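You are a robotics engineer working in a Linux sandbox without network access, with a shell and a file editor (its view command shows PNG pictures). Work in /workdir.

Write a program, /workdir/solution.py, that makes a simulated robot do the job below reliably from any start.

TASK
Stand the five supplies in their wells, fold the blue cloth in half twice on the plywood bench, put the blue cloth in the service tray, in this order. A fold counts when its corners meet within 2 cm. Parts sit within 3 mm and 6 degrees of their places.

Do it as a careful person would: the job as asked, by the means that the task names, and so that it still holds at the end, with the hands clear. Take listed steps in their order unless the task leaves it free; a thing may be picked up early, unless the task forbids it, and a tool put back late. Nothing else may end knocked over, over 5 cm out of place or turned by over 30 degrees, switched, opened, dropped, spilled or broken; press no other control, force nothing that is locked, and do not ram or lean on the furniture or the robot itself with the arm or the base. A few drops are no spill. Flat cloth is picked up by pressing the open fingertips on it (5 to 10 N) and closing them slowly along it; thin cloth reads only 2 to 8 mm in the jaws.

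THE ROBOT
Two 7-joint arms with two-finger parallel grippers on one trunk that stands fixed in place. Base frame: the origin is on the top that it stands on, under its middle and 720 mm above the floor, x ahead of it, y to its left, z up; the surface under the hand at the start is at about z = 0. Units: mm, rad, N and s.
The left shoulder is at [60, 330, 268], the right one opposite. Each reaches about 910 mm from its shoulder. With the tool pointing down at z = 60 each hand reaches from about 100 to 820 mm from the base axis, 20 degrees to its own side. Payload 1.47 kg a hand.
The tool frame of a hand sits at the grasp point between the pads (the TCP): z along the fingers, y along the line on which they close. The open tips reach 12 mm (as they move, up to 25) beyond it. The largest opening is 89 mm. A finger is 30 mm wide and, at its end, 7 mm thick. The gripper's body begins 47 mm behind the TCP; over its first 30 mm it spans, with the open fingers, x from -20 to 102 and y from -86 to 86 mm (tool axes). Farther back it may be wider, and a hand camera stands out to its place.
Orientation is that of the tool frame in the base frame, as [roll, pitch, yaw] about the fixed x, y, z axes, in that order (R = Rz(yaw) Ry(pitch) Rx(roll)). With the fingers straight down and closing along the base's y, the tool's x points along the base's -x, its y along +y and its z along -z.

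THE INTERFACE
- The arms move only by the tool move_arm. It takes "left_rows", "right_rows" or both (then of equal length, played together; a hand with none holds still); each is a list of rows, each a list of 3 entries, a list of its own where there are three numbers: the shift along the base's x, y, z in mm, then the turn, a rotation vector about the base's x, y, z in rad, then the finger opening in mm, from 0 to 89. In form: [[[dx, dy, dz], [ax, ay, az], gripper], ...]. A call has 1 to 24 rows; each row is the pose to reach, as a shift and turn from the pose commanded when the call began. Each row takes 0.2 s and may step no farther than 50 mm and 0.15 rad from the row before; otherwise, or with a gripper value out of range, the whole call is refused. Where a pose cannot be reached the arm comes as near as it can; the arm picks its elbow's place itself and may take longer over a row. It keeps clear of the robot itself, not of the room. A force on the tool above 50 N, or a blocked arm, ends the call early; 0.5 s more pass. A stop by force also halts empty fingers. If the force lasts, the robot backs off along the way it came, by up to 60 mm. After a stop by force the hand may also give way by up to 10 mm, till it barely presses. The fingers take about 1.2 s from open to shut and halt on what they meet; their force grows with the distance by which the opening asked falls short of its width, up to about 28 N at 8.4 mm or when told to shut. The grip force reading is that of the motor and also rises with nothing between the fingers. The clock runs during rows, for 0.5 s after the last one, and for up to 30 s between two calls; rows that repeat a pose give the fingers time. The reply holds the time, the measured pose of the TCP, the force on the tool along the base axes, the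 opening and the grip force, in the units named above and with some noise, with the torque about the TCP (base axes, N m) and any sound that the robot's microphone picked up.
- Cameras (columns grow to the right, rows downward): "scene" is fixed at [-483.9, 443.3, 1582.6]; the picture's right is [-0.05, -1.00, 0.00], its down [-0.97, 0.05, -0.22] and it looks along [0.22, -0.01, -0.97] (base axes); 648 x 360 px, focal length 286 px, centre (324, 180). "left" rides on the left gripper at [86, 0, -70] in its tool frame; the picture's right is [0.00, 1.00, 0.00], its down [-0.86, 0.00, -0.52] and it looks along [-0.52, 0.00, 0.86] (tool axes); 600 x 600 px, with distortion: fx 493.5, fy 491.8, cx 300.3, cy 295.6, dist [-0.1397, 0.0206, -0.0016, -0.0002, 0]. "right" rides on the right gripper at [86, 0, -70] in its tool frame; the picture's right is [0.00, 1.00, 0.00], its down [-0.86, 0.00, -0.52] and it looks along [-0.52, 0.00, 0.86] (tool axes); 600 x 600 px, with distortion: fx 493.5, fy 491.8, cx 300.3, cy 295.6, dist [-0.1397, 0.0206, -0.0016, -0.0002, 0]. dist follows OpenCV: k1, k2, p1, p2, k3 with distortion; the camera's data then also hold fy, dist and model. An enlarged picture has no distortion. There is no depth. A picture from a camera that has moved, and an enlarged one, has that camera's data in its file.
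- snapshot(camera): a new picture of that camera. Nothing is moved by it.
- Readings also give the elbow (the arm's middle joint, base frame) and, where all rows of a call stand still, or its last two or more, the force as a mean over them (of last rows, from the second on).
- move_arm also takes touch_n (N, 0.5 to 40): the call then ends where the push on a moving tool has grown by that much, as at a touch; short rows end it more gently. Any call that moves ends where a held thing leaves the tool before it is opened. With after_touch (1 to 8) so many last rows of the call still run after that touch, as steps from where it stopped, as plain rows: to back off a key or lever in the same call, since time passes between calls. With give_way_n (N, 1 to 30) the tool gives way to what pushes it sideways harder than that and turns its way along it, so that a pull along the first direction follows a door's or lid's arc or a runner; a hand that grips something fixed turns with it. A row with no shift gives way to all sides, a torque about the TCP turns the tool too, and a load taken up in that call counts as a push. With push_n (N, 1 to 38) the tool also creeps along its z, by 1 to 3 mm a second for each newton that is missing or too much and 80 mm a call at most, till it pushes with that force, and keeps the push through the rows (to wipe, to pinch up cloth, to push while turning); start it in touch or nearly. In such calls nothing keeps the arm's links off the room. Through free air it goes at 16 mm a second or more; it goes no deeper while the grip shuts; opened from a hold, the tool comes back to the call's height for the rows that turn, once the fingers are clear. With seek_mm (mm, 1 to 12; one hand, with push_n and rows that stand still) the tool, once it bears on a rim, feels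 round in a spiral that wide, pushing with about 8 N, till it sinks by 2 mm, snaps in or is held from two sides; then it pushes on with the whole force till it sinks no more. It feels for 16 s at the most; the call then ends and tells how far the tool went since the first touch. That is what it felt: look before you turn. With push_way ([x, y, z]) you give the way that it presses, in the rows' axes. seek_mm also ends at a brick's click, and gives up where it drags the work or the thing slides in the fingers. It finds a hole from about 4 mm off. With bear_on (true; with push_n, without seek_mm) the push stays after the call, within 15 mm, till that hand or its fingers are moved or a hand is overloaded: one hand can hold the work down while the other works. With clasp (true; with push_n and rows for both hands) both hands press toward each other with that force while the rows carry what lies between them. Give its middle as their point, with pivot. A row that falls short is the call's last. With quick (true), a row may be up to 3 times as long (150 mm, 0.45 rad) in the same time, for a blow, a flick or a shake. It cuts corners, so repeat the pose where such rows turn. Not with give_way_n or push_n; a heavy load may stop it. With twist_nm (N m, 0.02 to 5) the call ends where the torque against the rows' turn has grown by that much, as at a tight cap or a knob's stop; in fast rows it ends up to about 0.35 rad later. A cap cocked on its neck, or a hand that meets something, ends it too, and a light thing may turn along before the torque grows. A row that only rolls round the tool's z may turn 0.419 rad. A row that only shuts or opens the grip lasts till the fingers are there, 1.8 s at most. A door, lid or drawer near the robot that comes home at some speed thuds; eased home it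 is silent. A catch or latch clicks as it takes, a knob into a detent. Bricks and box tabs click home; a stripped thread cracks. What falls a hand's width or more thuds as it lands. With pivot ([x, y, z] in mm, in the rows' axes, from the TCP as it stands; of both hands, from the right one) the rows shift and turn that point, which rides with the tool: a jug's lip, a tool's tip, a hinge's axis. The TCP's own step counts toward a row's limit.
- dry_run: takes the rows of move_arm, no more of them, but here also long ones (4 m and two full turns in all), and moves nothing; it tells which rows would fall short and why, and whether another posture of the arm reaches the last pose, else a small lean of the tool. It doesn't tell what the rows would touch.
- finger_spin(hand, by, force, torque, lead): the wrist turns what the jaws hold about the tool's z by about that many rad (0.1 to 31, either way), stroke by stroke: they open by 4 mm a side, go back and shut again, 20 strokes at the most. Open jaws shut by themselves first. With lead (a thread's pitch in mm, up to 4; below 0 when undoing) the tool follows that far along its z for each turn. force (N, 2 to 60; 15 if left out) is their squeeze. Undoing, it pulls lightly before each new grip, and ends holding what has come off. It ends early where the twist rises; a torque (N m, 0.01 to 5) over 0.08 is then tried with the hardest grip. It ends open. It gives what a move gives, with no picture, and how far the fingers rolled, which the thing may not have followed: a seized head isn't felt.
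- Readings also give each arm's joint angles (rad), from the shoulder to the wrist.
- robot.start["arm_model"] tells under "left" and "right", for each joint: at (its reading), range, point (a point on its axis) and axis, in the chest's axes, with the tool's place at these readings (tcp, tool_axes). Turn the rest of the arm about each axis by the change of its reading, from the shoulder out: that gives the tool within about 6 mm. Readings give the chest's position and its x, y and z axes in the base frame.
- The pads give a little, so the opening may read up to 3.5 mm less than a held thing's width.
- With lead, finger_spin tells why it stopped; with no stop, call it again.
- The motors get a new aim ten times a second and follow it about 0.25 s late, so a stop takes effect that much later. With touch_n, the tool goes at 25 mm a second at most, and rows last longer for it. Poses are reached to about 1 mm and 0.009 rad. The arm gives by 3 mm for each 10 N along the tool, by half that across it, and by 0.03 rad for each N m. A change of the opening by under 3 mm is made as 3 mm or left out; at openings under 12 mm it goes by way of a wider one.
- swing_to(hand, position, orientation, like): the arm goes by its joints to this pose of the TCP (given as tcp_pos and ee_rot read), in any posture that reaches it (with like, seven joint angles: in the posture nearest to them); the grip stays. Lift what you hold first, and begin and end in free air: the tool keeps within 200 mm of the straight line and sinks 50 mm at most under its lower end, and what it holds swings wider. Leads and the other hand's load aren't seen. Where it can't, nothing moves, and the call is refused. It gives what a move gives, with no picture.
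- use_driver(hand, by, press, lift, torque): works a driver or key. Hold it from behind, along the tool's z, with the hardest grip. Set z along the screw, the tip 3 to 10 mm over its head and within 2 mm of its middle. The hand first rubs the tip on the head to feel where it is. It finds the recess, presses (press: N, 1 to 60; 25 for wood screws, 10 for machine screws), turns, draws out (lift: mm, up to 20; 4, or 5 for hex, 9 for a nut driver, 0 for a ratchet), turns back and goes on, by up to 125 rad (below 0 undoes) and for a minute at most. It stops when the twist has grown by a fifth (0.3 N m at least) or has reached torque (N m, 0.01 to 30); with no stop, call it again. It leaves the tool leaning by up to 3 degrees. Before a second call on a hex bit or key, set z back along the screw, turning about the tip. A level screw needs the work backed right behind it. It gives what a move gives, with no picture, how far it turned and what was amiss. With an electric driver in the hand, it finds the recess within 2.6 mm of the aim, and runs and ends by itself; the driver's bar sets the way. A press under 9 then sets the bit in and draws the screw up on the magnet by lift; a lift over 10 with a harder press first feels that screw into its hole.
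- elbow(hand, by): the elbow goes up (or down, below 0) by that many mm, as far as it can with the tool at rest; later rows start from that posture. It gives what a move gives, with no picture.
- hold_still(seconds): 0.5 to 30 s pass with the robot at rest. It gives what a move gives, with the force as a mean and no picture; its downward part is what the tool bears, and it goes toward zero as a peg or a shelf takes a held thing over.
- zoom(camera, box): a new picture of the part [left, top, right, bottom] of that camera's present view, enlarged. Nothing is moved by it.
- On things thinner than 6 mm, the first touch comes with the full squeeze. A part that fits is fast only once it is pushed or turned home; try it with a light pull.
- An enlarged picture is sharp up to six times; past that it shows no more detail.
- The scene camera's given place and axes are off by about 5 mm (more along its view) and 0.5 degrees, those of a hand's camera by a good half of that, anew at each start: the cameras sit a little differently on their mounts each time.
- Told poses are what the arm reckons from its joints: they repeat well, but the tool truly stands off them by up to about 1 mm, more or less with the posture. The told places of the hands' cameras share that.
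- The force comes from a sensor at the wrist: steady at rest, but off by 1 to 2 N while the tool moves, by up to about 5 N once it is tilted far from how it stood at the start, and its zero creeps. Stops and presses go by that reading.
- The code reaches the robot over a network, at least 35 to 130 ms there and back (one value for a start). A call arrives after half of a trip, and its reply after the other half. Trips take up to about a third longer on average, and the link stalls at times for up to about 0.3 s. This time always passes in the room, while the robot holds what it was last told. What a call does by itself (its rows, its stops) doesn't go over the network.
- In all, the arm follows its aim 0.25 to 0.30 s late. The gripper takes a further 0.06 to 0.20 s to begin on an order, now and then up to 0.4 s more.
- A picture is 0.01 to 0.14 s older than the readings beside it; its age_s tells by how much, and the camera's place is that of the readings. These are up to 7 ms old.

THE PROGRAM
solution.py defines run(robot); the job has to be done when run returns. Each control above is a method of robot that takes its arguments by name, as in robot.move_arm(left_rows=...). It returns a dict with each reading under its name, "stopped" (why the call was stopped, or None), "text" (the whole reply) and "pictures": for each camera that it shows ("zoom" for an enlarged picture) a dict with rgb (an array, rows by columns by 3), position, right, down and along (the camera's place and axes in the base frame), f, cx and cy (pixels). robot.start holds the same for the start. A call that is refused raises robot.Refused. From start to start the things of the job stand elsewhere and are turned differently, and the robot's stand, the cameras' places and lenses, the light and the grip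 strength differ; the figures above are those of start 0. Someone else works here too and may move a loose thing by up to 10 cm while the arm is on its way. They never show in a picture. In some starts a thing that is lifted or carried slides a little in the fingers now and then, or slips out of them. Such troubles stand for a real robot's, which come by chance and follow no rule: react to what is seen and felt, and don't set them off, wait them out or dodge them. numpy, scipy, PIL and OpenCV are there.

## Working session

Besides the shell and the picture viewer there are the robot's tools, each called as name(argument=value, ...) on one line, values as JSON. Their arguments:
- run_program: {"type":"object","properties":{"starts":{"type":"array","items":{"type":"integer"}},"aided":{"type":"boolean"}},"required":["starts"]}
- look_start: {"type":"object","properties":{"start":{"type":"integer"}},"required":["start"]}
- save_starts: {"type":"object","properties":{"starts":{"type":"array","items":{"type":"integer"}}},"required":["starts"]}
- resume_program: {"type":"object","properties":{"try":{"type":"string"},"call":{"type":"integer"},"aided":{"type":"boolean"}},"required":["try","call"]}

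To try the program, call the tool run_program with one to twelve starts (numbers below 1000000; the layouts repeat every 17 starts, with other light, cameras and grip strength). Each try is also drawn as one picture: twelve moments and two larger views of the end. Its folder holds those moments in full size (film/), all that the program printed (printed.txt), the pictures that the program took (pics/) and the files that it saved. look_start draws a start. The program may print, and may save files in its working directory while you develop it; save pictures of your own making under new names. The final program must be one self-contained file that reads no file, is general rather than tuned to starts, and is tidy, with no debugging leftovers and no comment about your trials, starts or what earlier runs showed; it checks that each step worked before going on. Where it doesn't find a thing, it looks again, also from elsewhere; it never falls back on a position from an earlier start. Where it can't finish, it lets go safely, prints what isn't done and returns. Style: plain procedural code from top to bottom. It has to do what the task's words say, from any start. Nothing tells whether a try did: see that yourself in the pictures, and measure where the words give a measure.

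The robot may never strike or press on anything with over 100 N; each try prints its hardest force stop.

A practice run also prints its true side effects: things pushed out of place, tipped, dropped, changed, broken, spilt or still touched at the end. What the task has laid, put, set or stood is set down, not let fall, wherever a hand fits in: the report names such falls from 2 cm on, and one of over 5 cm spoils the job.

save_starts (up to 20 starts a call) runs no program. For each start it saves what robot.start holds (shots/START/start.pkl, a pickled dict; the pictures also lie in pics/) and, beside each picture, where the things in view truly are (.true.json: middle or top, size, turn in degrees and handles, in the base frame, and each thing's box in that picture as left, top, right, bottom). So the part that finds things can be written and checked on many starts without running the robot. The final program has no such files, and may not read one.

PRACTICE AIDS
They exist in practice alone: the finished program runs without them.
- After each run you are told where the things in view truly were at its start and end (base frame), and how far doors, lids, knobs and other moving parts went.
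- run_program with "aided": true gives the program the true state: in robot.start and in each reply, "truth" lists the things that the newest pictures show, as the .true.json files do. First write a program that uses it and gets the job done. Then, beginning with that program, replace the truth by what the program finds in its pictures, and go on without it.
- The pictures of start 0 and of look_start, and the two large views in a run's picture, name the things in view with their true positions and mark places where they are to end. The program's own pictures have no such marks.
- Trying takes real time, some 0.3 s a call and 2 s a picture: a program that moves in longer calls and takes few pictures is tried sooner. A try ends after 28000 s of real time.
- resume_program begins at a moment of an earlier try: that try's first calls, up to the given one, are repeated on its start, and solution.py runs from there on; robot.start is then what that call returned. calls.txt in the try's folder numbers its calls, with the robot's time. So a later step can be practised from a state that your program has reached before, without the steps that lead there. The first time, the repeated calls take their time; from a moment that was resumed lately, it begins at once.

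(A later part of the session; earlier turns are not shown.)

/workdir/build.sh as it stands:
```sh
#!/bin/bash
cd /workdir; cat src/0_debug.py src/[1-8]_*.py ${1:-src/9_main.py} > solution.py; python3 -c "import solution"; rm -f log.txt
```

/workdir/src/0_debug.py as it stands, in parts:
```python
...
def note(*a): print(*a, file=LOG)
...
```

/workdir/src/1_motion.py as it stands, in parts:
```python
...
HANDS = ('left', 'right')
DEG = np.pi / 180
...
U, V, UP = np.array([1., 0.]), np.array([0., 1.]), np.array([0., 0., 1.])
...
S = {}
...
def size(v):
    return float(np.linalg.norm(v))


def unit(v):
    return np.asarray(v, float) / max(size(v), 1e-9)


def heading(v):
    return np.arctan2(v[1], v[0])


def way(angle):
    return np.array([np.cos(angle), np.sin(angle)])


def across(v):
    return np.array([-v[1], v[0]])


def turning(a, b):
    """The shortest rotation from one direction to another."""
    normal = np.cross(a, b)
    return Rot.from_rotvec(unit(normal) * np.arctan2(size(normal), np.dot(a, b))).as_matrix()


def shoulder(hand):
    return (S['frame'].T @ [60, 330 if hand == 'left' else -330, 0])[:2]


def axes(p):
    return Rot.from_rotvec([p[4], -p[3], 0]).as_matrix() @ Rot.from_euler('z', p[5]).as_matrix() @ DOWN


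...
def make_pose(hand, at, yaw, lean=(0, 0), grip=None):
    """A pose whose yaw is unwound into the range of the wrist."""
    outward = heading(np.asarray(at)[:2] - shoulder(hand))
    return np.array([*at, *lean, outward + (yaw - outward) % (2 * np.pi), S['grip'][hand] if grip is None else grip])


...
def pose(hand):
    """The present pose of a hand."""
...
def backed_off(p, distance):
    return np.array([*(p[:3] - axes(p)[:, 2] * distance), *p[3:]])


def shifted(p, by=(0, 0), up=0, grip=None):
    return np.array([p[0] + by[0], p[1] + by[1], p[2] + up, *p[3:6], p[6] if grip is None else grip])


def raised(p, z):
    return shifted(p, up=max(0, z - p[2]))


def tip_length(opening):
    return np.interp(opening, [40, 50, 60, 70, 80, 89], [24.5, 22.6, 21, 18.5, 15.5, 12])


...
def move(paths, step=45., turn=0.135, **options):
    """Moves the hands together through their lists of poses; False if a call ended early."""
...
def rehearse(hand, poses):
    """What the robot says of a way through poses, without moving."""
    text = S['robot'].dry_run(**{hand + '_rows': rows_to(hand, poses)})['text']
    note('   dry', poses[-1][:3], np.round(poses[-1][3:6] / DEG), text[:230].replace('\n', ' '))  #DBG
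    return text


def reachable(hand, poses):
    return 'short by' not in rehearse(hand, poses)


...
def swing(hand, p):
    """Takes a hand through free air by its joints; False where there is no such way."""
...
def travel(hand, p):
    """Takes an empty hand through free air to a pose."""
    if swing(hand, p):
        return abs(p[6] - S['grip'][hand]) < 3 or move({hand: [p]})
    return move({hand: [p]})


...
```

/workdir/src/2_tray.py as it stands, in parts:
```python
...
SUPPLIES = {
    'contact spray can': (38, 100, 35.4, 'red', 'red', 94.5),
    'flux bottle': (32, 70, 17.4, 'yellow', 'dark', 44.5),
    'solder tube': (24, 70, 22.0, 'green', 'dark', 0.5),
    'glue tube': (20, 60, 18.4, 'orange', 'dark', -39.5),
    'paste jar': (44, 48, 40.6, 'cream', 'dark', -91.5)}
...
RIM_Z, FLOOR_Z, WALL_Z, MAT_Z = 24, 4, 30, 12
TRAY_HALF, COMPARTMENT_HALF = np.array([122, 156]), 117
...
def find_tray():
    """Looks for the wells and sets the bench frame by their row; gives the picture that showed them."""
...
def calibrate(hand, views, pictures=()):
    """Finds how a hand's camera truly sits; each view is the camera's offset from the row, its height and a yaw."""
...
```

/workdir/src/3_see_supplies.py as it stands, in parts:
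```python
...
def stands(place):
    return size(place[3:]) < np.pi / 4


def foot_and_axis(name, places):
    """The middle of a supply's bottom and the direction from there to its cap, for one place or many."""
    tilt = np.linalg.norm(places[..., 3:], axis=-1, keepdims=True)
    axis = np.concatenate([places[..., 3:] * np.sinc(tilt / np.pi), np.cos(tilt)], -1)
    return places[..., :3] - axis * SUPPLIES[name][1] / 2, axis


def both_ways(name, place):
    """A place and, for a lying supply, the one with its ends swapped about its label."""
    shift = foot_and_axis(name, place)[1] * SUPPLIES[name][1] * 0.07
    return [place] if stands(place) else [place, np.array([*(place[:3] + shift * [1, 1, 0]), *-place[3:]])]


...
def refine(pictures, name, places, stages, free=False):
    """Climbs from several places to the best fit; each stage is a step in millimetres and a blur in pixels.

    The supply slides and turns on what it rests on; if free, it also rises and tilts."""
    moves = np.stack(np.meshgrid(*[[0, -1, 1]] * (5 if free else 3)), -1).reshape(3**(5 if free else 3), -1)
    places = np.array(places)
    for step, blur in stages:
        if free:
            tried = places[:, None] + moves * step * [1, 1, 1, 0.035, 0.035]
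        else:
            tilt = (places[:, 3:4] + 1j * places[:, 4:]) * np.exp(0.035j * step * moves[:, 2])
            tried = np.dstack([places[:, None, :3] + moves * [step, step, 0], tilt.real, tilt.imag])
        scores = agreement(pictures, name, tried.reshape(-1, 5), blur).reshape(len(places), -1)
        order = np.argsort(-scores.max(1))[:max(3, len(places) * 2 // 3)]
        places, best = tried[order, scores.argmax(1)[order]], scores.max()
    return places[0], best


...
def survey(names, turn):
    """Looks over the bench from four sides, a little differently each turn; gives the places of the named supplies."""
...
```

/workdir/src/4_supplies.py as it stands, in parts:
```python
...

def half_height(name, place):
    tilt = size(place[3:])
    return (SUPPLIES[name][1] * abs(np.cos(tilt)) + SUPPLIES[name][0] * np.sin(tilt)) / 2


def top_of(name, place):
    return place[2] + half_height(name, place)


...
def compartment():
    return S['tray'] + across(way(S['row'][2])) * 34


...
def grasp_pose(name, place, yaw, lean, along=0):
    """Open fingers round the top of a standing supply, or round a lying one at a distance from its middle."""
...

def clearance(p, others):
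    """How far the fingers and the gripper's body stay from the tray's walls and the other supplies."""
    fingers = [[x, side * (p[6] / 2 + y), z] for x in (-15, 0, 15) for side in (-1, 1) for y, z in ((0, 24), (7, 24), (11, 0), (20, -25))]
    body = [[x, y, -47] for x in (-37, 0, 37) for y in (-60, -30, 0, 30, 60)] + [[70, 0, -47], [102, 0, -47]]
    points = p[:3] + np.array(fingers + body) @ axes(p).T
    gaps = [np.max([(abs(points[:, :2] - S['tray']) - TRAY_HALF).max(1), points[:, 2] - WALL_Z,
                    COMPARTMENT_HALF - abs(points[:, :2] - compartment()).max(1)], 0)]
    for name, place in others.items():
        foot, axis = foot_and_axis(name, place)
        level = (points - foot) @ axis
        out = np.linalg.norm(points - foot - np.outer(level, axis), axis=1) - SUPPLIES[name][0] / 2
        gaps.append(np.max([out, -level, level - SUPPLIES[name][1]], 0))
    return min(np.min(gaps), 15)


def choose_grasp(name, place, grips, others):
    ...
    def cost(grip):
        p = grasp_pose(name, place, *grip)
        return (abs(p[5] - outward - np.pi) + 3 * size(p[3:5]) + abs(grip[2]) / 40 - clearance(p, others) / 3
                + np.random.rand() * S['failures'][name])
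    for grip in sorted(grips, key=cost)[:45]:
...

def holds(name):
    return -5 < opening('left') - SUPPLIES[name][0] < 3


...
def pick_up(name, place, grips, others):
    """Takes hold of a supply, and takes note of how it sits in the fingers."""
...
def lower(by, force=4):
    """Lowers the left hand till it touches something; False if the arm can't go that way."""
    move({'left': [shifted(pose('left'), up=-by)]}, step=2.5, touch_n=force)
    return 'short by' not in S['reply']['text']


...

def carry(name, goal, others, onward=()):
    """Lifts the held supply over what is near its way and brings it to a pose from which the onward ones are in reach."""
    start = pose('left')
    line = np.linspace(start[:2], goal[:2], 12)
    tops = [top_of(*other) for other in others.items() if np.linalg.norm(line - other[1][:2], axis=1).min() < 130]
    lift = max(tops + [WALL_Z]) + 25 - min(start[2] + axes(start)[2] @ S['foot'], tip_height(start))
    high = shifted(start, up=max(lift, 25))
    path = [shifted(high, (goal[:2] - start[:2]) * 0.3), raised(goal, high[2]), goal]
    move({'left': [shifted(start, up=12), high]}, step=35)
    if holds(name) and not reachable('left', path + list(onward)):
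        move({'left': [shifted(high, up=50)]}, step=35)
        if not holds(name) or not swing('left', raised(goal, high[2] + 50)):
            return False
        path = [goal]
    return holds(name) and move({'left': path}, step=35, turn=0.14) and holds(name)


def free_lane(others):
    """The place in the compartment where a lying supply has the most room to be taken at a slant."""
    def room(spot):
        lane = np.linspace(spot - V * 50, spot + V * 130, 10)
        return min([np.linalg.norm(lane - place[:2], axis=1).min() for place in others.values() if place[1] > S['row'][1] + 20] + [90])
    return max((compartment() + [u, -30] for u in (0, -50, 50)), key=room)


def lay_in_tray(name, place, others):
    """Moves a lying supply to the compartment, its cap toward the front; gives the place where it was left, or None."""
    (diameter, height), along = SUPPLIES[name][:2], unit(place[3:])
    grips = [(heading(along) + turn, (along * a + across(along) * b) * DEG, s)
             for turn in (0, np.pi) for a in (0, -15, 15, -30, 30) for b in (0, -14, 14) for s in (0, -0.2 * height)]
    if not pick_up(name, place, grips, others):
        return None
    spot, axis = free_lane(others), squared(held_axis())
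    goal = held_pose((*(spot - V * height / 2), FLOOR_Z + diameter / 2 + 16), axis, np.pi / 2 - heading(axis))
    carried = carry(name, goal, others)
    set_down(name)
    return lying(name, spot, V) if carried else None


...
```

```bash
cd /workdir && f=runs/032_start11/log.txt; grep -n '^==\|   close\|>> ' $f | cut -c1-150 | head -60; n=$(grep -n '==  contact' $f | head -1 | cut -d: -f1); sed -n "$n,+60p" $f | grep 'dry\|swing' | sed 's/left hand would fall short//; s/(1 is at the shoulder)//' | cut -c1-190 | head -24
```

```text
31:==  flux bottle [ -7.8 175.7  47.    0.    0. ] 47
36:   close flux bottle [ -7.4 174.9  47.    0.    0. ] 0.67 (array([ -8.2, 174.6,  47. ]), 0)
39:    >> left hand out of reach, approached as far as the arm can: row 1 (row 1: the arm would meet the robot's body; short by 5.0 mm and 0.0 rad)
52:==  flux bottle [ -7.8 175.7  47.    0.    0. ] 74
57:   close flux bottle [ -7.8 175.3  47.    0.    0. ] 0.67 (array([ -8.2, 174.6,  47. ]), 0)
60:    >> left hand out of reach, approached as far as the arm can: row 1 (row 1: the arm would meet the robot's body; short by 5.0 mm and 0.0 rad)
73:==  flux bottle [ -8.5 175.7  47.    0.    0. ] 102
78:   close flux bottle [ -7.6 174.9  47.    0.    0. ] 0.68 (array([ -8.2, 174.6,  47. ]), 0)
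81:    >> left hand out of reach, approached as far as the arm can: row 1 (row 1: the arm would meet the robot's body; short by 5.0 mm and 0.0 rad)
94:==  solder tube [-26.3 236.5  47.    0.    0. ] 129
99:   close solder tube [-26.3 236.1  47.    0.    0. ] 0.7 (array([-26.7, 235.4,  47. ]), 0)
102:    >> left hand out of reach, approached as far as the arm can: row 2 (row 2: the arm would meet the robot's body; short by 7.0 mm and 0.0 rad)
115:==  solder tube [-27.  236.5  47.    0.    0. ] 158
120:   close solder tube [-27.  236.1  47.    0.    0. ] 0.71 (array([-26.7, 235.4,  47. ]), 0)
129:    >> stopped in row 16 (left hand): the force on the tool changed by as much as was asked; the commanded pose now lies on the row's line, as far
137:==  glue tube [ 99.5 170.8  42.    0.    0. ] 195
142:   close glue tube [ 99.5 170.4  42.    0.    0. ] 0.69 (array([ 99.3, 169.2,  42. ]), 0)
151:    >> stopped in row 16 (left hand): the force on the tool changed by as much as was asked; the commanded pose now lies on the row's line, as far
159:==  paste jar [ 54.2 260.7  36.    0.    0. ] 226
164:   close paste jar [ 55.4 260.7  36.    0.    0. ] 0.66 (array([ 54.5, 260.3,  36. ]), 0)
173:    >> stopped in row 16 (left hand): the force on the tool changed by as much as was asked; the commanded pose now lies on the row's line, as far
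181:==  contact spray can [97.   6.1 19.   0.1 -1.6] 254
233:==  contact spray can [97.   4.7 19.   0.1 -1.6] 268
285:==  contact spray can [97.   6.1 19.   0.1 -1.6] 281
339:==  flux bottle [ -8.5 175.7  47.    0.    0. ] 301
344:   close flux bottle [ -7.7 174.9  47.    0.    0. ] 0.68 (array([ -8.2, 174.6,  47. ]), 0)
347:    >> left hand out of reach, approached as far as the arm can: row 1 (row 1: the arm would meet the robot's body; short by 5.0 mm and 0.0 rad)
357:==  flux bottle [ -8.5 175.7  47.    0.    0. ] 326
362:   close flux bottle [ -7.6 175.3  47.    0.    0. ] 0.68 (array([ -8.2, 174.6,  47. ]), 0)
365:    >> left hand out of reach, approached as far as the arm can: row 1 (row 1: the arm would meet the robot's body; short by 5.0 mm and 0.0 rad)
375:==  flux bottle [ -8.5 175.7  47.    0.    0. ] 350
380:   close flux bottle [ -7.2 174.9  47.    0.    0. ] 0.69 (array([ -8.2, 174.6,  47. ]), 0)
383:    >> left hand out of reach, approached as far as the arm can: row 1 (row 1: the arm would meet the robot's body; short by 5.0 mm and 0.0 rad)
393:==  contact spray can [97.   5.4 19.   0.1 -1.6] 374
445:==  contact spray can [97.   5.2 19.   0.1 -1.6] 389
497:==  contact spray can [97.   6.1 19.   0.1 -1.6] 402
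549:==  flux bottle [ -8.5 175.7  47.    0.    0. ] 416
554:   close flux bottle [ -7.6 175.3  47.    0.    0. ] 0.68 (array([ -8.2, 174.6,  47. ]), 0)
557:    >> left hand out of reach, approached as far as the arm can: row 1 (row 1: the arm would meet the robot's body; short by 5.0 mm and 0.0 rad)
567:==  flux bottle [ -8.5 175.7  47.    0.    0. ] 441
572:   close flux bottle [ -7.7 175.3  47.    0.    0. ] 0.67 (array([ -8.2, 174.6,  47. ]), 0)
581:    >> stopped in row 16 (left hand): the force on the tool changed by as much as was asked; the commanded pose now lies on the row's line, as far
589:==  contact spray can [97.   4.7 19.   0.1 -1.6] 474
640:==  contact spray can [97.   4.7 19.   0.1 -1.6] 485
691:==  contact spray can [97.   4.6 19.   0.1 -1.6] 498
742:==  contact spray can [96.8  4.7 19.   0.1 -1.6] 512
793:==  contact spray can [97.   4.7 19.   0.1 -1.6] 523
844:==  contact spray can [97.7  4.5 19.   0.1 -1.6] 536
   dry [96.7 11.1 31.5] [ 0. -0. 93.] : row 1 (row 1: the arm would meet the robot's body; short by 20.0 mm and 0.209 rad; no clear posture reaches the last pose from here)
   dry [95.7 31.1 31.5] [ 0. -0. 93.] : row 1 (row 1: the arm would meet the robot's body; short by 16.0 mm and 0.175 rad; no clear posture reaches the last pose from here)
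   dry [99.8 11.3 32.1] [-14.  -1.  93.] : row 1 (row 1: the arm would meet the robot's body; short by 13.0 mm and 0.14 rad; no clear posture reaches the last pose from here; it does with th
   dry [93.7 10.9 32.1] [14.  1. 93.] : row 1 (row 1: the arm would meet the robot's body; short by 35.0 mm and 0.367 rad; no clear posture reaches the last pose from here)
   dry [96.9  7.9 31.1] [-1. 15. 93.] : row 1 (row 1: the arm would meet the robot's body; short by 20.0 mm and 0.209 rad; no clear posture reaches the last pose from here)
   dry [96.6 14.3 31.1] [  1. -15.  93.] : row 1 (row 1: the arm would meet the robot's body; short by 20.0 mm and 0.209 rad; no clear posture reaches the last pose from here)
   dry [99.9  8.1 35. ] [-15.  14.  93.] : row 1 (row 1: the arm would meet the robot's body; short by 11.0 mm and 0.122 rad; no clear posture reaches the last pose from here; it does with t
   dry [93.9  7.7 35. ] [13. 16. 93.] : row 1 (row 1: the arm would meet the other arm; short by 196.0 mm and 2.059 rad; no clear posture reaches the last pose from here)
   dry [99.6 14.4 35. ] [-13. -16.  93.] : row 1 (row 1: the arm would meet the robot's body; short by 9.0 mm and 0.105 rad; no clear posture reaches the last pose from here; it does with th
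   dry [93.6 14.1 35. ] [ 15. -14.  93.] : row 1 (row 1: the arm would meet the robot's body; short by 39.0 mm and 0.419 rad; no clear posture reaches the last pose from here)
   dry [98.7 31.2 32.1] [-14.  -1.  93.] : row 1 (row 1: the arm would meet the robot's body; short by 10.0 mm and 0.105 rad; no clear posture reaches the last pose from here; it does with t
   dry [92.7 30.9 32.1] [14.  1. 93.] : row 1 (row 1: the arm would meet the robot's body; short by 39.0 mm and 0.419 rad; no clear posture reaches the last pose from here)
   dry [95.9 27.8 31.1] [-1. 15. 93.] : row 1 (row 1: the arm would meet the robot's body; short by 20.0 mm and 0.209 rad; no clear posture reaches the last pose from here)
   dry [95.5 34.3 31.1] [  1. -15.  93.] : row 1 (row 1: the arm would meet the robot's body; short by 16.0 mm and 0.157 rad; no clear posture reaches the last pose from here)
   dry [97.1  4.9 31.2] [-2. 30. 93.] : row 1 (row 1: the arm would meet the other arm; short by 184.0 mm and 1.937 rad; no clear posture reaches the last pose from here)
   dry [96.4 17.3 31.2] [  2. -30.  93.] : row 1 (row 1: the arm would meet the robot's body; short by 20.0 mm and 0.209 rad; no clear posture reaches the last pose from here)
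   dry [98.8 28.  35. ] [-15.  14.  93.] : row 1 (row 1: the arm would meet the robot's body; short by 11.0 mm and 0.122 rad; no clear posture reaches the last pose from here; it does with t
   dry [92.9 27.7 35. ] [13. 16. 93.] : row 1 (row 1: the arm would meet the robot's body; short by 35.0 mm and 0.367 rad; no clear posture reaches the last pose from here)
   dry [98.5 34.4 35. ] [-13. -16.  93.] : row 1 (row 1: the arm would meet the robot's body; short by 6.0 mm and 0.07 rad; no clear posture reaches the last pose from here; it does with the
   dry [92.5 34.1 35. ] [ 15. -14.  93.] : row 1 (row 1: the arm would meet the robot's body; short by 36.0 mm and 0.384 rad; no clear posture reaches the last pose from here)
   dry [96.7 11.1 31.5] [  0.  -0. 273.] : row 1 (row 1: the arm would meet the robot's body; short by 21.0 mm and 0.0 rad; no clear posture reaches the last pose from here)
   dry [99.9  5.1 36. ] [-16.  29.  93.] : row 1 (row 1: the arm would meet the other arm; short by 141.0 mm and 1.536 rad; no clear posture reaches the last pose from here; it does with the
   dry [94.2  4.8 36. ] [12. 31. 93.] : row 1 (row 1: the arm would meet the other arm; short by 204.0 mm and 2.164 rad; no clear posture reaches the last pose from here)
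   dry [99.3 17.4 36. ] [-12. -31.  93.] : row 1 (row 1: the arm would meet the robot's body; short by 9.0 mm and 0.087 rad; no clear posture reaches the last pose from here; it does with th
```

```bash
cd /workdir && for s in 1 2 8 14; do echo "#### $s"; grep '^==\|>> \|gap\|camera\|wells' runs/032_start$s/log.txt | grep -v 'row 1[56] (left hand): the force' | sed 's/; the commanded.*//; s/the force on the tool changed by as much as was asked/touch/; s/(left hand)//; s/left hand out of reach, approached as far as the arm can//' | grep -v 'row [789] : touch' | cut -c1-170; done
```

```text
#### 1
   camera 20 [2.0, -0.0, 2.4] [0.07, -0.08, 0.03] [270.43, -3.88, -0.2] 0.1
   camera 20 [-0.0, 1.7, 0.8] [-0.24, -0.14, 0.08] [271.69, -2.72, -0.04] 0.07
==  contact spray can [-51.  191.8  62.    0.    0. ] 49
    >> heard: thud
    >> stopped in row 15 : the held thing left the tool
==  contact spray can [193.5 117.   54.    0.    0. ] 95
   gap 0.0
   wells [1, 2, 3, 4] [271.7  -2.7  -0.1] [('cont', 0.4, np.float64(0.57))]
==  flux bottle [ 20.8 175.7  47.    0.    0. ] 130
   gap 0.2
   wells [1, 2, 3, 4] [271.9  -2.8  -0.1] [('cont', 0.4, np.float64(0.56)), ('flux', 0.6, np.float64(0.68))]
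==  solder tube [115.  119.5  47.    0.    0. ] 162
    >> heard: thud
    >> stopped in row 11 : the held thing left the tool
==  solder tube [255.7  71.3  39.    0.    0. ] 193
   gap -0.1
   wells [1, 3, 4] [271.6  -2.8  -0. ] [('cont', 3.0, np.float64(0.55)), ('flux', 0.6, np.float64(0.67)), ('sold', 0.6, np.float64(0.68))]
==  paste jar [ 37.2 238.5  36.    0.    0. ] 231
    >> : row 4 (row 4: joint 1 at its end (1 is at the shoulder); short by 7.0 mm and 0.0 rad)
    >> stopped in row 22 : touch
==  paste jar [270.  174.3  28.    0.    0. ] 270
    >> heard: thud
    >> stopped in row 7 : the held thing left the tool
==  paste jar [176.3  -9.7   7.1   0.3   0.5] 300
==  glue tube [-111.8  128.2   10.    -1.6    0. ] 314
==  glue tube [319.7 123.2  14.    0.    1.6] 340
==  glue tube [319.7 208.2  34.    0.    0. ] 359
   gap 0.4
   wells [3, 4] [271.6  -2.8   0. ] [('cont', 0.4, np.float64(0.57)), ('flux', 0.6, np.float64(0.67)), ('sold', 0.9, np.float64(0.68)), ('glue', 0.9, np.float64(0.68))]
==  paste jar [199.2  84.2  28.    0.    0. ] 386
   gap 0.2
   wells [3] [271.6  -2.8   0. ] [('cont', 2.5, np.float64(0.55)), ('flux', 0.6, np.float64(0.67)), ('sold', 0.8, np.float64(0.68)), ('glue', 1.1, np.float64(0.68)), ('pa
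#### 2
   camera 20 [2.0, -0.9, -5.4] [0.05, -0.1, -0.01] [321.88, -4.23, 0.44] 0.18
   camera 20 [-0.2, -1.7, -1.0] [-0.08, 0.22, 0.15] [321.97, -2.24, -0.15] 0.1
==  contact spray can [124.3  85.7  62.    0.    0. ] 47
    >> stopped in row 6 : the held thing left the tool
==  paste jar [ 53.7 122.2  36.    0.    0. ] 81
   gap -0.0
   wells [0, 1, 2, 3] [320.6   0.4  -0.7] [('past', 0.4, np.float64(0.65))]
==  contact spray can [140.   90.7  31.   -1.6   0. ] 116
==  contact spray can [320.5 126.4  23.    0.    1.6] 137
==  contact spray can [320.5 211.4  54.    0.    0. ] 156
   gap 0.6
   wells [1, 2, 3] [320.5   0.3  -0.7] [('past', 0.4, np.float64(0.66)), ('cont', 2.5, np.float64(0.52))]
==  flux bottle [-74.  168.2  16.   -1.6   0. ] 182
==  flux bottle [320.4 126.4  20.    0.    1.6] 205
==  flux bottle [320.4 211.4  39.    0.    0. ] 222
   gap 0.3
   wells [1, 2, 3] [320.2   0.4  -0.8] [('past', 0.6, np.float64(0.66)), ('cont', 2.1, np.float64(0.51)), ('flux', 0.4, np.float64(0.64))]
==  solder tube [ 46.7 305.8  12.   -0.2   1.6] 249
==  solder tube [320.3 126.4  16.    0.    1.6] 271
    >> stopped in row 6 : the held thing left the tool
==  solder tube [333.5 127.   16.   -0.2   1.6] 298
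==  solder tube [333.5 211.4  39.    0.    0. ] 322
    >> heard: thud
    >> stopped in row 8 : the held thing left the tool
==  solder tube [322.2  72.3  39.    0.    0. ] 347
   gap -0.1
   wells [1, 3] [320.4   0.2  -0.8] [('past', 0.6, np.float64(0.65)), ('cont', 1.3, np.float64(0.54)), ('flux', 0.4, np.float64(0.64)), ('sold', 0.6, np.float64(0.71))]
==  glue tube [-66.7 236.   10.   -1.6   0.2] 380
    >> stopped in row 11 : touch
==  glue tube [320.4 126.2  14.    0.    1.6] 411
==  glue tube [320.4 211.2  34.    0.    0. ] 429
    >> stopped in row 10 : touch
   gap 16.7
    >> the left tool went since the first touch: [-0.5, 1.4, -16.9]
    >> stopped in row 3 : it sank and bears again, or is held from two sides
   gap after seek -0.3
   wells [1, 3] [320.4   0.3  -0.8] [('past', 0.4, np.float64(0.64)), ('cont', 2.1, np.float64(0.52)), ('flux', 0.4, np.float64(0.63)), ('sold', 0.6, np.float64(0.7)), ('
#### 8
   camera 19 [-1.4, -0.2, 3.9] [0.11, 0.07, 0.03] [372.06, -2.27, 0.09] 0.24
   camera 19 [-0.7, 0.5, 4.8] [0.36, -0.15, -0.24] [370.53, -1.22, 0.28] 0.16
==  flux bottle [ 51.2 114.7  47.    0.    0. ] 45
   gap -0.8
   wells [0, 2, 3, 4] [370.1  -0.9   0.3] [('flux', 0.6, np.float64(0.67))]
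==  glue tube [216.5 223.7  42.    0.    0. ] 82
   gap -0.2
   wells [0, 2, 4] [370.6  -0.9   0.3] [('flux', 0.4, np.float64(0.67)), ('glue', 0.6, np.float64(0.69))]
==  paste jar [ 68.  316.1  22.    0.    1.6] 110
==  paste jar [367.8 125.1  26.    0.    1.6] 133
==  paste jar [367.8 210.1  28.    0.    0. ] 152
   gap 1.1
   wells [0, 1, 2] [370.4  -0.9   0.2] [('flux', 0.4, np.float64(0.67)), ('glue', 1.1, np.float64(0.69)), ('past', 1.5, np.float64(0.7))]
==  contact spray can [-54.2 159.6  19.   -1.6  -0.1] 178
==  contact spray can [367.8 125.1  23.    0.    1.6] 204
==  contact spray can [367.8 210.1  54.    0.    0. ] 222
    >> stopped in row 4 : the held thing left the tool
==  contact spray can [368.7 214.5  54.    0.    0. ] 247
    >> heard: thud
    >> stopped in row 2 : the held thing left the tool
==  contact spray can [369.2 214.2  54.    0.    0. ] 274
   gap -0.2
   wells [2] [370.4  -0.9   0.2] [('flux', 0.6, np.float64(0.67)), ('glue', 1.1, np.float64(0.69)), ('past', 1.8, np.float64(0.7)), ('cont', 1.4, np.float64(0.54))]
==  solder tube [178.5  34.5  12.    0.1  -1.6] 304
==  solder tube [367.8 125.1  16.    0.    1.6] 328
==  solder tube [367.8 210.1  39.    0.    0. ] 350
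   gap 0.1
   wells [0, 2] [370.4  -1.7   0.8] [('flux', 0.4, np.float64(0.67)), ('glue', 1.4, np.float64(0.68)), ('past', 0.9, np.float64(0.69)), ('cont', 0.0, np.float64(0.56)), (
#### 14
   camera 20 [-4.1, -1.4, 3.7] [-0.02, 0.05, 0.03] [322.31, -1.99, 0.08] 0.24
   camera 20 [-1.8, -0.1, -2.8] [-0.03, 0.08, 0.06] [321.53, -1.75, -0.1] 0.08
==  contact spray can [ 38. 185.  62.   0.   0.] 49
   gap 0.6
   wells [1, 2, 3, 4] [321.6  -1.7  -0.1] [('cont', 0.4, np.float64(0.55))]
==  solder tube [124.5 160.   47.    0.    0. ] 87
   gap -0.3
   wells [1, 3, 4] [322.   -1.6  -0.1] [('cont', 0.3, np.float64(0.57)), ('sold', 0.4, np.float64(0.69))]
==  paste jar [ 50.8 260.7  36.    0.    0. ] 119
==  paste jar [ 24.5 203.8  36.    0.    0. ] 145
   gap 3.8
   wells [1, 3] [321.9  -1.3  -0.1] [('cont', 0.4, np.float64(0.57)), ('sold', 0.8, np.float64(0.69)), ('past', 0.4, np.float64(0.67))]
==  flux bottle [-77.5 218.5  16.   -1.6  -0.1] 180
    >> stopped in row 16 : the held thing left the tool
==  flux bottle [257.   75.3  20.    1.2  -1. ] 215
==  flux bottle [320.2 124.7  20.    0.    1.6] 243
==  flux bottle [320.2 209.7  39.    0.    0. ] 265
    >> stopped in row 5 : the held thing left the tool
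==  flux bottle [320.7 213.5  39.    0.    0. ] 288
   gap 0.4
   wells [3] [321.9  -1.3  -0.1] [('cont', 0.3, np.float64(0.56)), ('sold', 0.4, np.float64(0.68)), ('past', 0.5, np.float64(0.67)), ('flux', 0.9, np.float64(0.64))]
==  glue tube [-69.  148.7  10.   -1.6   0. ] 319
==  glue tube [320.2 124.7  14.    0.    1.6] 346
==  glue tube [320.2 209.7  34.    0.    0. ] 365
   gap -0.1
   wells [3] [321.9  -1.3  -0.1] [('cont', 1.4, np.float64(0.53)), ('sold', 0.4, np.float64(0.69)), ('past', 0.5, np.float64(0.66)), ('flux', 0.9, np.float64(0.65)), ('gl
```

```bash
cd /workdir && f=runs/032_start11/log.txt; sed -n "181,232p" $f | grep 'it does\|another' | sed 's/left hand would fall short//; s/(1 is at the shoulder)//; s/: row 1 (row 1: the arm would meet//; s/no clear posture reaches the last pose from here//' | cut -c1-190 | head -24; sed -n 31,41p $f | cut -c1-170; grep -A12 '==  contact' runs/030_start5/log.txt | head -14 | cut -c1-150; sed -n "/==  paste jar \[270/,/==  glue/p" runs/032_start1/log.txt | grep 'found\|close'
```

```text
   dry [99.8 11.3 32.1] [-14.  -1.  93.]  the robot's body; short by 13.0 mm and 0.14 rad; ; it does with the tool turned by [0.349, 0.384, 0.0] rad about the base
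   dry [99.9  8.1 35. ] [-15.  14.  93.]  the robot's body; short by 11.0 mm and 0.122 rad; ; it does with the tool turned by [-0.017, 0.489, 0.175] rad about the 
   dry [99.6 14.4 35. ] [-13. -16.  93.]  the robot's body; short by 9.0 mm and 0.105 rad; ; it does with the tool turned by [-0.035, 0.524, 0.0] rad about the bas
   dry [98.7 31.2 32.1] [-14.  -1.  93.]  the robot's body; short by 10.0 mm and 0.105 rad; ; it does with the tool turned by [-0.017, 0.524, 0.087] rad about the 
   dry [98.8 28.  35. ] [-15.  14.  93.]  the robot's body; short by 11.0 mm and 0.122 rad; ; it does with the tool turned by [-0.017, 0.489, 0.175] rad about the 
   dry [98.5 34.4 35. ] [-13. -16.  93.]  the robot's body; short by 6.0 mm and 0.07 rad; ; it does with the tool turned by [-0.017, 0.262, 0.0] rad about the base
   dry [99.9  5.1 36. ] [-16.  29.  93.]  the other arm; short by 141.0 mm and 1.536 rad; ; it does with the tool turned by [-0.052, 0.454, 0.262] rad about the ba
   dry [99.3 17.4 36. ] [-12. -31.  93.]  the robot's body; short by 9.0 mm and 0.087 rad; ; it does with the tool turned by [-0.052, 0.506, -0.105] rad about the 
   dry [95.4 37.3 31.2] [  2. -30.  93.]  the robot's body; short by 14.0 mm and 0.157 rad; ; it does with the tool turned by [-0.052, 0.489, -0.192] rad about the
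   dry [98.9 25.  36. ] [-16.  29.  93.]  the other arm; short by 125.0 mm and 1.361 rad; ; it does with the tool turned by [-0.052, 0.454, 0.262] rad about the ba
   dry [98.2 37.4 36. ] [-12. -31.  93.]  the robot's body; short by 3.0 mm and 0.035 rad; ; it does with the tool turned by [-0.035, 0.262, -0.052] rad about the 
   dry [99.8 11.3 32.1] [-14.  -1. 273.]  the robot's body; short by 14.0 mm and 0.017 rad; ; it does with the tool turned by [0.349, 0.384, 0.0] rad about the bas
   dry [99.9  8.1 35. ] [-15.  14. 273.]  the robot's body; short by 10.0 mm and 0.017 rad; ; it does with the tool turned by [-0.017, 0.489, 0.192] rad about the 
   dry [99.6 14.4 35. ] [-13. -16. 273.]  the robot's body; short by 10.0 mm and 0.017 rad; ; it does with the tool turned by [0.332, 0.384, -0.14] rad about the b
   dry [98.7 31.2 32.1] [-14.  -1. 273.]  the robot's body; short by 9.0 mm and 0.0 rad; ; it does with the tool turned by [0.349, 0.384, 0.0] rad about the base a
==  flux bottle [ -7.8 175.7  47.    0.    0. ] 47
   dry [ -7.8 175.7  73.5] [  0.   0. 156.] every row is in reach
  57.8 swing l [ -7.7 175.6 199.2] l[-0. -0.] y156 F[ 0.2 -0.2 -0.2] w88.9 q[-0.2, -1.8, 0.8, 2.7, 0.9, 2.1, -1.1]
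   dry [ -7.8 175.7  73.5] [  0.   0. 156.] every row is in reach
  58.8  l [ -8.  176.  174.2] l[0. 0.] y156 F[ 0.5  0.2 -0.1] w50.0 q[-0.1, -1.8, 0.9, 2.8, 1.0, 2.0, -1.0]
   close flux bottle [ -7.4 174.9  47.    0.    0. ] 0.67 (array([ -8.2, 174.6,  47. ]), 0)
  60.4  l [ -7.6 174.8 121.8] l[0. 0.] y156 F[0.1 0.3 0.4] w50.0 q[0.2, -1.6, 1.0, 2.9, 1.0, 1.7, -0.8]
  61.2  l [ -7.5 174.8 122. ] l[0. 0.] y156 F[0.1 0.1 0.6] w50.0 q[0.2, -1.6, 1.0, 2.9, 1.0, 1.7, -0.8]
    >> left hand out of reach, approached as far as the arm can: row 1 (row 1: the arm would meet the robot's body; short by 5.0 mm and 0.0 rad)
  62.0  l [ -7.5 174.8 121.9] l[0. 0.] y156 F[0.1 0.1 0.5] w46.1 q[0.2, -1.6, 1.0, 2.9, 1.0, 1.7, -0.8]
  63.2  l [ -7.6 175.2 182. ] l[0. 0.] y156 F[-0.1  0.4 -0.3] w46.1 q[0.1, -1.6, 0.8, 2.8, 0.8, 1.8, -0.8]
==  contact spray can [102.5  22.5   0.    4.8]
 178.1 swing l [102.4  22.9 209.7] l[0. 0.] y140 F[ 0.4 -0.2 -0.1] w88.7 q[0.2, -0.6, 1.1, 2.3, 0.6, 1.2, -0.5]
   dry [102.1  27.5  31.5] [ 0.  0. 94.] left hand would fall short: row 3 (row 3: the arm would meet the robot's body; short by 29.0 mm and 0.0 rad; 
   dry [100.6  47.4  31.5] [ 0.  0. 94.] every row is in reach
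 179.8  l [100.3  46.9 131.9] l[-0.  0.] y94 F[ 0.4 -0.3  0.2] w55.7 q[0.3, -0.4, 1.1, 2.5, 0.5, 0.9, -1.2]
   close contact spray can [102.9  21.7   0.    4.8] 0.65 (array([101.7,  21.8,  19. ]), 90)
 181.1  l [101.2  47.4  79.7] l[0. 0.] y95 F[0.6 0.  0.3] w55.7 q[0.1, -0.2, 1.4, 2.6, 0.4, 0.7, -1.1]
 183.8  l [101.2  45.4  31.2] l[-0. -0.] y95 F[0.3 0.  0.5] w55.7 q[-0.5, -0.2, 2.0, 2.6, 0.5, 0.5, -1.2]
 185.3  l [101.1  45.3  31.2] l[-0. -0.] y94 F[0.2 0.1 0.4] w37.2 q[-0.5, -0.2, 2.0, 2.6, 0.5, 0.5, -1.2]
 190.5  l [284.6  92.9 121. ] l[0. 0.] y230 F[ 0.5 -0.4 -1. ] w37.2 q[0.5, 0.3, 0.7, 2.0, -0.3, 0.9, 1.4]
 192.5  l [320.6 101.5  51.3] l[0. 1.] y270 F[ 0.5 -0.1 -0.5] w37.2 q[0.7, 0.5, 0.5, 1.9, -0.4, 0.8, 2.2]
 194.7  l [320.4 102.2  35.3] l[0. 1.] y270 F[ 1.1 -0.2  0.6] w37.2 q[0.7, 0.6, 0.5, 1.9, -0.4, 0.7, 2.2]
    >> stopped in row 8 (left hand): the force on the tool changed by as much as was asked; the commanded pose now lies on the row's line, as far alon
--
   close paste jar [270.8 174.7  28.    0.    0. ] 0.66 (array([270.3, 173.2,  28. ]), 0)
   found glue tube [-111.8  126.7   10.    -1.6    0.1] 0.72 (array([-112.4,  127.9,   10. ]), 90)
   found paste jar [176.3  -9.7   7.1   0.3   0.5] 0.71 (array([199.2,  84.5,  28. ]), 0)
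   found glue tube [-111.8  128.2   10.    -1.6    0. ] 0.71 (array([-112.4,  127.9,   10. ]), 90)
   found paste jar [199.2  84.2  28.    0.    0. ] 0.62 (array([199.2,  84.5,  28. ]), 0)
```

```bash
cd /workdir && python3 - <<'E'
p='src/3_see_supplies.py'; s=open(p).read()
s=s.replace('''def both_ways(''','''def half_height(name, places):
    tilt = np.linalg.norm(places[..., 3:], axis=-1)
    return (SUPPLIES[name][1] * abs(np.cos(tilt)) + SUPPLIES[name][0] * np.sin(tilt)) / 2


def both_ways(''')
s=s.replace('''.reshape(len(places), -1)
''','''.reshape(len(places), -1)
        scores -= abs(tried[..., 2] - half_height(name, tried) - WALL_Z / 2) > WALL_Z / 2 + 4
''')
open(p,'w').write(s)
p='src/4_supplies.py'; s=open(p).read()
a=s.index("def half_height"); b=s.index("def top_of"); s=s[:a]+s[b:]
a=s.index("def clearance"); b=s.index("def holds")
s=s[:a]+'''def clearance(p, others, load=()):
    """How far the fingers, the gripper's body and points of its load stay from the tray's walls and the other supplies."""
    fingers = [[x, side * (p[6] / 2 + y), z] for x in (-15, 0, 15) for side in (-1, 1) for y, z in ((0, 24), (7, 24), (11, 0), (20, -25))]
    body = [[x, y, -47] for x in (-37, 0, 37) for y in (-75, -50, -25, 0, 25, 50, 75)] + [[70, 0, -47], [102, 0, -47]]
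    points = p[:3] + np.array([*fingers, *body, *load]) @ axes(p).T
    gaps = [np.max([(abs(points[:, :2] - S['tray']) - TRAY_HALF).max(1), points[:, 2] - WALL_Z,
                    COMPARTMENT_HALF - abs(points[:, :2] - compartment()).max(1)], 0)]
    for name, place in others.items():
        foot, axis = foot_and_axis(name, place)
        level = (points - foot) @ axis
        out = np.linalg.norm(points - foot - np.outer(level, axis), axis=1) - SUPPLIES[name][0] / 2
        gaps.append(np.max([out, -level, level - SUPPLIES[name][1]], 0))
    return min(np.min(gaps), 18)


def choose_grasp(name, place, grips, others):
    """Brings the hand near a supply for the plainest grip (yaw, lean, distance from the middle) that is clear and in reach.

    Each further try at a supply favours another yaw and strays more from the plainest grip."""
    tries = S['tries'][name]
    favoured = heading(place[:2] - shoulder('left')) + np.pi + (0, -0.8, 0.8, -1.4, 1.4)[tries % 5]
    poses = [grasp_pose(name, place, *grip) for grip in grips]
    gaps = [clearance(p, others) for p in poses]
    costs = [abs(p[5] - favoured) + 3 * size(p[3:5]) + abs(grip[2]) / 40 - min(gap, 12) / 3 + np.random.rand() * tries / 3
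             for p, grip, gap in zip(poses, grips, gaps)]
    for k in np.argsort(costs)[:150]:
        if gaps[k] < -3 or 'no clear posture' in rehearse('left', [poses[k]]):
            continue
        approach = [backed_off(poses[k], distance) for distance in (100, 100, 75, 48, *range(44, -5, -4))]
        if swing('left', raised(approach[0], 200)) and reachable('left', approach) and move({'left': approach[:2]}):
            return grips[k]
    return None


'''+s[b:]
a=s.index("def carry"); b=s.index("def free_lane")
s=s[:a]+'''def carry(name, goal, others, onward=()):
    """Carries the held supply, no higher than its way needs, to a pose from which the onward ones are in reach."""
    (diameter, height), start = SUPPLIES[name][:2], pose('left')
    rim = np.column_stack([way(np.arange(8) * np.pi / 4).T * diameter / 2, np.zeros(8)]) @ turning(UP, S['axis']).T
    load = np.vstack([S['foot'] + S['axis'] * level + rim for level in np.linspace(0, height, 5)])

    def path(lift):
        high = shifted(start, up=lift)
        return [high, shifted(high, (goal[:2] - start[:2]) * 0.3), raised(goal, high[2]), goal]

    def room(lift):
        return min(clearance(p, others, load) for a, b in zip(path(lift), path(lift)[1:3]) for p in np.linspace(a, b, 16))
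    high, *rest = path(max(range(30, 160, 10), key=lambda lift: room(lift) - lift / 25))
    move({'left': [shifted(start, up=12), high]}, step=25)
    if holds(name) and not reachable('left', [*np.linspace(rest[0], rest[1], 12), goal, *onward]):
        move({'left': [shifted(high, up=50)]}, step=25)
        if not holds(name) or not swing('left', raised(goal, high[2] + 50)):
            return False
        rest = [goal]
    return holds(name) and move({'left': rest}, step=25) and holds(name)


'''+s[b:]
s=s.replace("for a in (0, -15, 15, -30, 30) for b in (0, -14, 14) for s in (0, -0.2 * height)]","for a in (0, -15, 15, -30, 30) for b in (0, -14, 14) for s in np.array([0, 0.2, -0.2, -0.33]) * height]")
s=s.replace('''    if not pick_up(name, place, grips, others):
        return None
    spot, axis =''','''    if max(clearance(grasp_pose(name, place, *grip), others) for grip in grips) < -1 or S['tries'][name] % 6 == 5:
        return roll_aside(name, place, others)
    if not pick_up(name, place, grips, others):
        return None
    spot, axis =''')
s=s.replace('''def lay_in_tray(''','''def roll_aside(name, place, others):
    """Rolls a lying supply a little away from what it lies against, by three light strokes of the shut fingers."""
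    def room(side):
        return clearance(grasp_pose(name, place + [*side * 27, 0, 0, 0], heading(place[3:]), (0, 0)), others) + side @ unit(compartment() - place[:2])
    side = max((across(unit(place[3:])) * sign for sign in (1, -1)), key=room)
    for yaw in heading(place[3:]) + np.array([0, np.pi]):
        above = make_pose('left', (*(place[:2] - side * 3), top_of(name, place) + tip_length(0) + 10), yaw, grip=0)
        if move({'left': [shifted(pose('left'), grip=0)]}) and swing('left', raised(above, 200)) and reachable('left', [above]):
            for stroke in range(3):
                move({'left': [shifted(above, side * 9 * stroke)] * 2})
                lower(16, 1.5)
                p = shifted(pose('left'), side * 18)
                move({'left': [p, p, shifted(p, up=12)]}, step=3)
            move({'left': [raised(pose('left'), 150)]})
            break
    return None


def lay_in_tray(''')
s=s.replace("S['failures']","S['tries']")
s=s.replace("S['tries'][name] += place is None or step is lay_in_tray","S['tries'][name] += place is None or step is lay_in_tray")
open(p,'w').write(s)
p='dev/exp_supplies.py'; s=open(p).read()
s=s.replace("S['failures']","S['tries']")
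open(p,'w').write(s)
E
cat > dev/exp_roll.py <<'E'


def run(robot):
    S.update({'robot': robot, 'reply': robot.start, 'frame': np.eye(3), 'hold': {}, 'camera error': {}, 'grip': dict.fromkeys(HANDS, 89.)})
    overview = find_tray()
    travel('right', make_pose('right', (720, -230, 330), np.pi))
    calibrate('left', [(0, 60, 250, 100), (0, 106, 240, 270), (0, 180, 200, 270)], [overview])
    S['tries'] = dict.fromkeys(SUPPLIES, 0)
    places = survey(list(SUPPLIES), 0)
    name = [n for n in places if not stands(places[n])][0]
    place = places.pop(name)
    place = lay_in_tray(name, place, places)
    r = SUPPLIES[name][0] / 2
    p = make_pose('left', (place[0] + r + 20, place[1], 24.5 + 4 + 3), 270 * DEG, grip=0)
    move({'left': [raised(p, 120), p]})
    move({'left': [shifted(p, (-117 - 11 + r, 0))]}, step=5, touch_n=2)
    move({'left': [shifted(pose('left'), (5, 0)), raised(pose('left'), 150)]})
    for _ in range(3):
        place = survey([name], 0)[name]
        note('== ', name, place, S['tray'])
        if lay_in_tray(name, place, places) is not None:
            break
E
./build.sh dev/exp_roll.py
```

```text
(no output)
```

run_program(starts=[11,7,12], aided=true)

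```text
start 11: the program crashed; ended at 74 s after 104 calls; force stops 0; side effects: none; picture: runs/033_start11/film.png
truly, at the start (base frame, mm): contact spray can middle [71.0, -66.0, 19.0], turned -42.0 degrees; paste jar middle [223.0, 145.0, 36.0], turned 16.0 degrees; blue cloth middle [559.0, -481.0, 20.0], its own corners [[606.0, -585.0, 5.0], [625.0, -489.0, 1.0], [538.0, -397.0, 1.0], [461.0, -554.0, 1.0]], 21% lying open; plywood bench top [99.0, -184.0, 0.0], turned 135.0 degrees; service tray top [335.0, -117.0, 4.0], turned 135.0 degrees; service tray middle [311.0, -141.0, 15.0], turned 135.0 degrees; supplies mat middle [145.0, 99.0, 6.0], turned 138.0 degrees
truly, at the end (base frame, mm): contact spray can middle [69.0, -65.0, 19.0], turned -45.0 degrees; flux bottle middle [118.0, 129.0, 47.0], turned -110.0 degrees; glue tube middle [190.0, 49.0, 42.0], turned -32.0 degrees; blue cloth middle [559.0, -481.0, 20.0], its own corners [[606.0, -585.0, 5.0], [625.0, -489.0, 1.0], [538.0, -397.0, 1.0], [461.0, -554.0, 1.0]], 21% lying open; plywood bench top [99.0, -184.0, 0.0], turned 135.0 degrees; service tray top [335.0, -117.0, 4.0], turned 135.0 degrees; supplies mat middle [145.0, 99.0, 6.0], turned 138.0 degrees; service tray middle [311.0, -141.0, 15.0], turned 135.0 degrees
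Traceback (most recent call last):
  File "solution.py", line 1160, in run
    p = make_pose('left', (place[0] + r + 20, place[1], 24.5 + 4 + 3), 270 * DEG, grip=0)
                           ~~~~~^^^
TypeError: 'NoneType' object is not subscriptable

start 7: the program ran to its end; ended at 166 s after 104 calls; force stops 0; side effects: none; picture: runs/033_start7/film.png
truly, at the start (base frame, mm): contact spray can middle [141.0, -39.0, 62.0], turned -34.0 degrees; flux bottle middle [105.0, 116.0, 47.0], turned -11.0 degrees; solder tube middle [122.0, 40.0, 47.0], turned 132.0 degrees; glue tube middle [243.0, 185.0, 10.0], turned -52.0 degrees; paste jar middle [233.0, 48.0, 36.0], turned 19.0 degrees; blue cloth middle [528.0, -497.0, 20.0], its own corners [[628.0, -580.0, 9.0], [605.0, -502.0, 1.0], [489.0, -401.0, 1.0], [509.0, -562.0, 26.0]], 24% lying open; plywood bench top [99.0, -184.0, 0.0], turned 135.0 degrees; service tray top [335.0, -117.0, 4.0], turned 135.0 degrees; service tray middle [311.0, -141.0, 15.0], turned 135.0 degrees; supplies mat middle [163.0, 76.0, 6.0], turned 132.0 degrees
truly, at the end (base frame, mm): contact spray can middle [141.0, -39.0, 62.0], turned -34.0 degrees; flux bottle middle [105.0, 116.0, 47.0], turned -11.0 degrees; solder tube middle [122.0, 40.0, 47.0], turned 132.0 degrees; glue tube middle [241.0, -69.0, 14.0], turned 137.0 degrees; paste jar middle [233.0, 48.0, 36.0], turned 19.0 degrees; blue cloth middle [528.0, -497.0, 20.0], its own corners [[628.0, -580.0, 9.0], [605.0, -502.0, 1.0], [489.0, -401.0, 1.0], [509.0, -562.0, 26.0]], 24% lying open; plywood bench top [99.0, -184.0, 0.0], turned 135.0 degrees; service tray top [341.0, -120.0, 4.0], turned 137.0 degrees; service tray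 middle [318.0, -145.0, 15.0], turned 137.0 degrees; supplies mat middle [163.0, 76.0, 6.0], turned 132.0 degrees

start 12: the program ran to its end; ended at 160 s after 93 calls; force stops 0; side effects: none; picture: runs/033_start12/film.png
truly, at the start (base frame, mm): contact spray can middle [378.0, 98.0, 19.0], turned 134.0 degrees; solder tube middle [273.0, -32.0, 47.0], turned 105.0 degrees; paste jar middle [191.0, 27.0, 36.0], turned -174.0 degrees; blue cloth middle [538.0, -599.0, 20.0], its own corners [[578.0, -715.0, 1.0], [611.0, -613.0, 1.0], [508.0, -500.0, 1.0], [458.0, -667.0, 22.0]], 24% lying open; service tray top [370.0, -153.0, 4.0], turned 135.0 degrees; service tray middle [346.0, -177.0, 15.0], turned 135.0 degrees; supplies mat middle [211.0, 40.0, 6.0], turned 134.0 degrees
truly, at the end (base frame, mm): contact spray can middle [280.0, -103.0, 23.0], turned 135.0 degrees; flux bottle middle [201.0, 159.0, 47.0], turned 61.0 degrees; solder tube middle [273.0, -32.0, 47.0], turned 105.0 degrees; glue tube middle [242.0, 71.0, 42.0], turned 175.0 degrees; paste jar middle [191.0, 27.0, 36.0], turned -174.0 degrees; blue cloth middle [538.0, -599.0, 20.0], its own corners [[578.0, -715.0, 1.0], [611.0, -613.0, 1.0], [508.0, -500.0, 1.0], [458.0, -667.0, 22.0]], 24% lying open; plywood bench top [134.0, -219.0, 0.0], turned 135.0 degrees; service tray top [370.0, -153.0, 4.0], turned 135.0 degrees; service tray middle [346.0, -177.0, 15.0], turned 135.0 degrees; supplies mat middle [211.0, 40.0, 6.0], turned 134.0 degrees
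```

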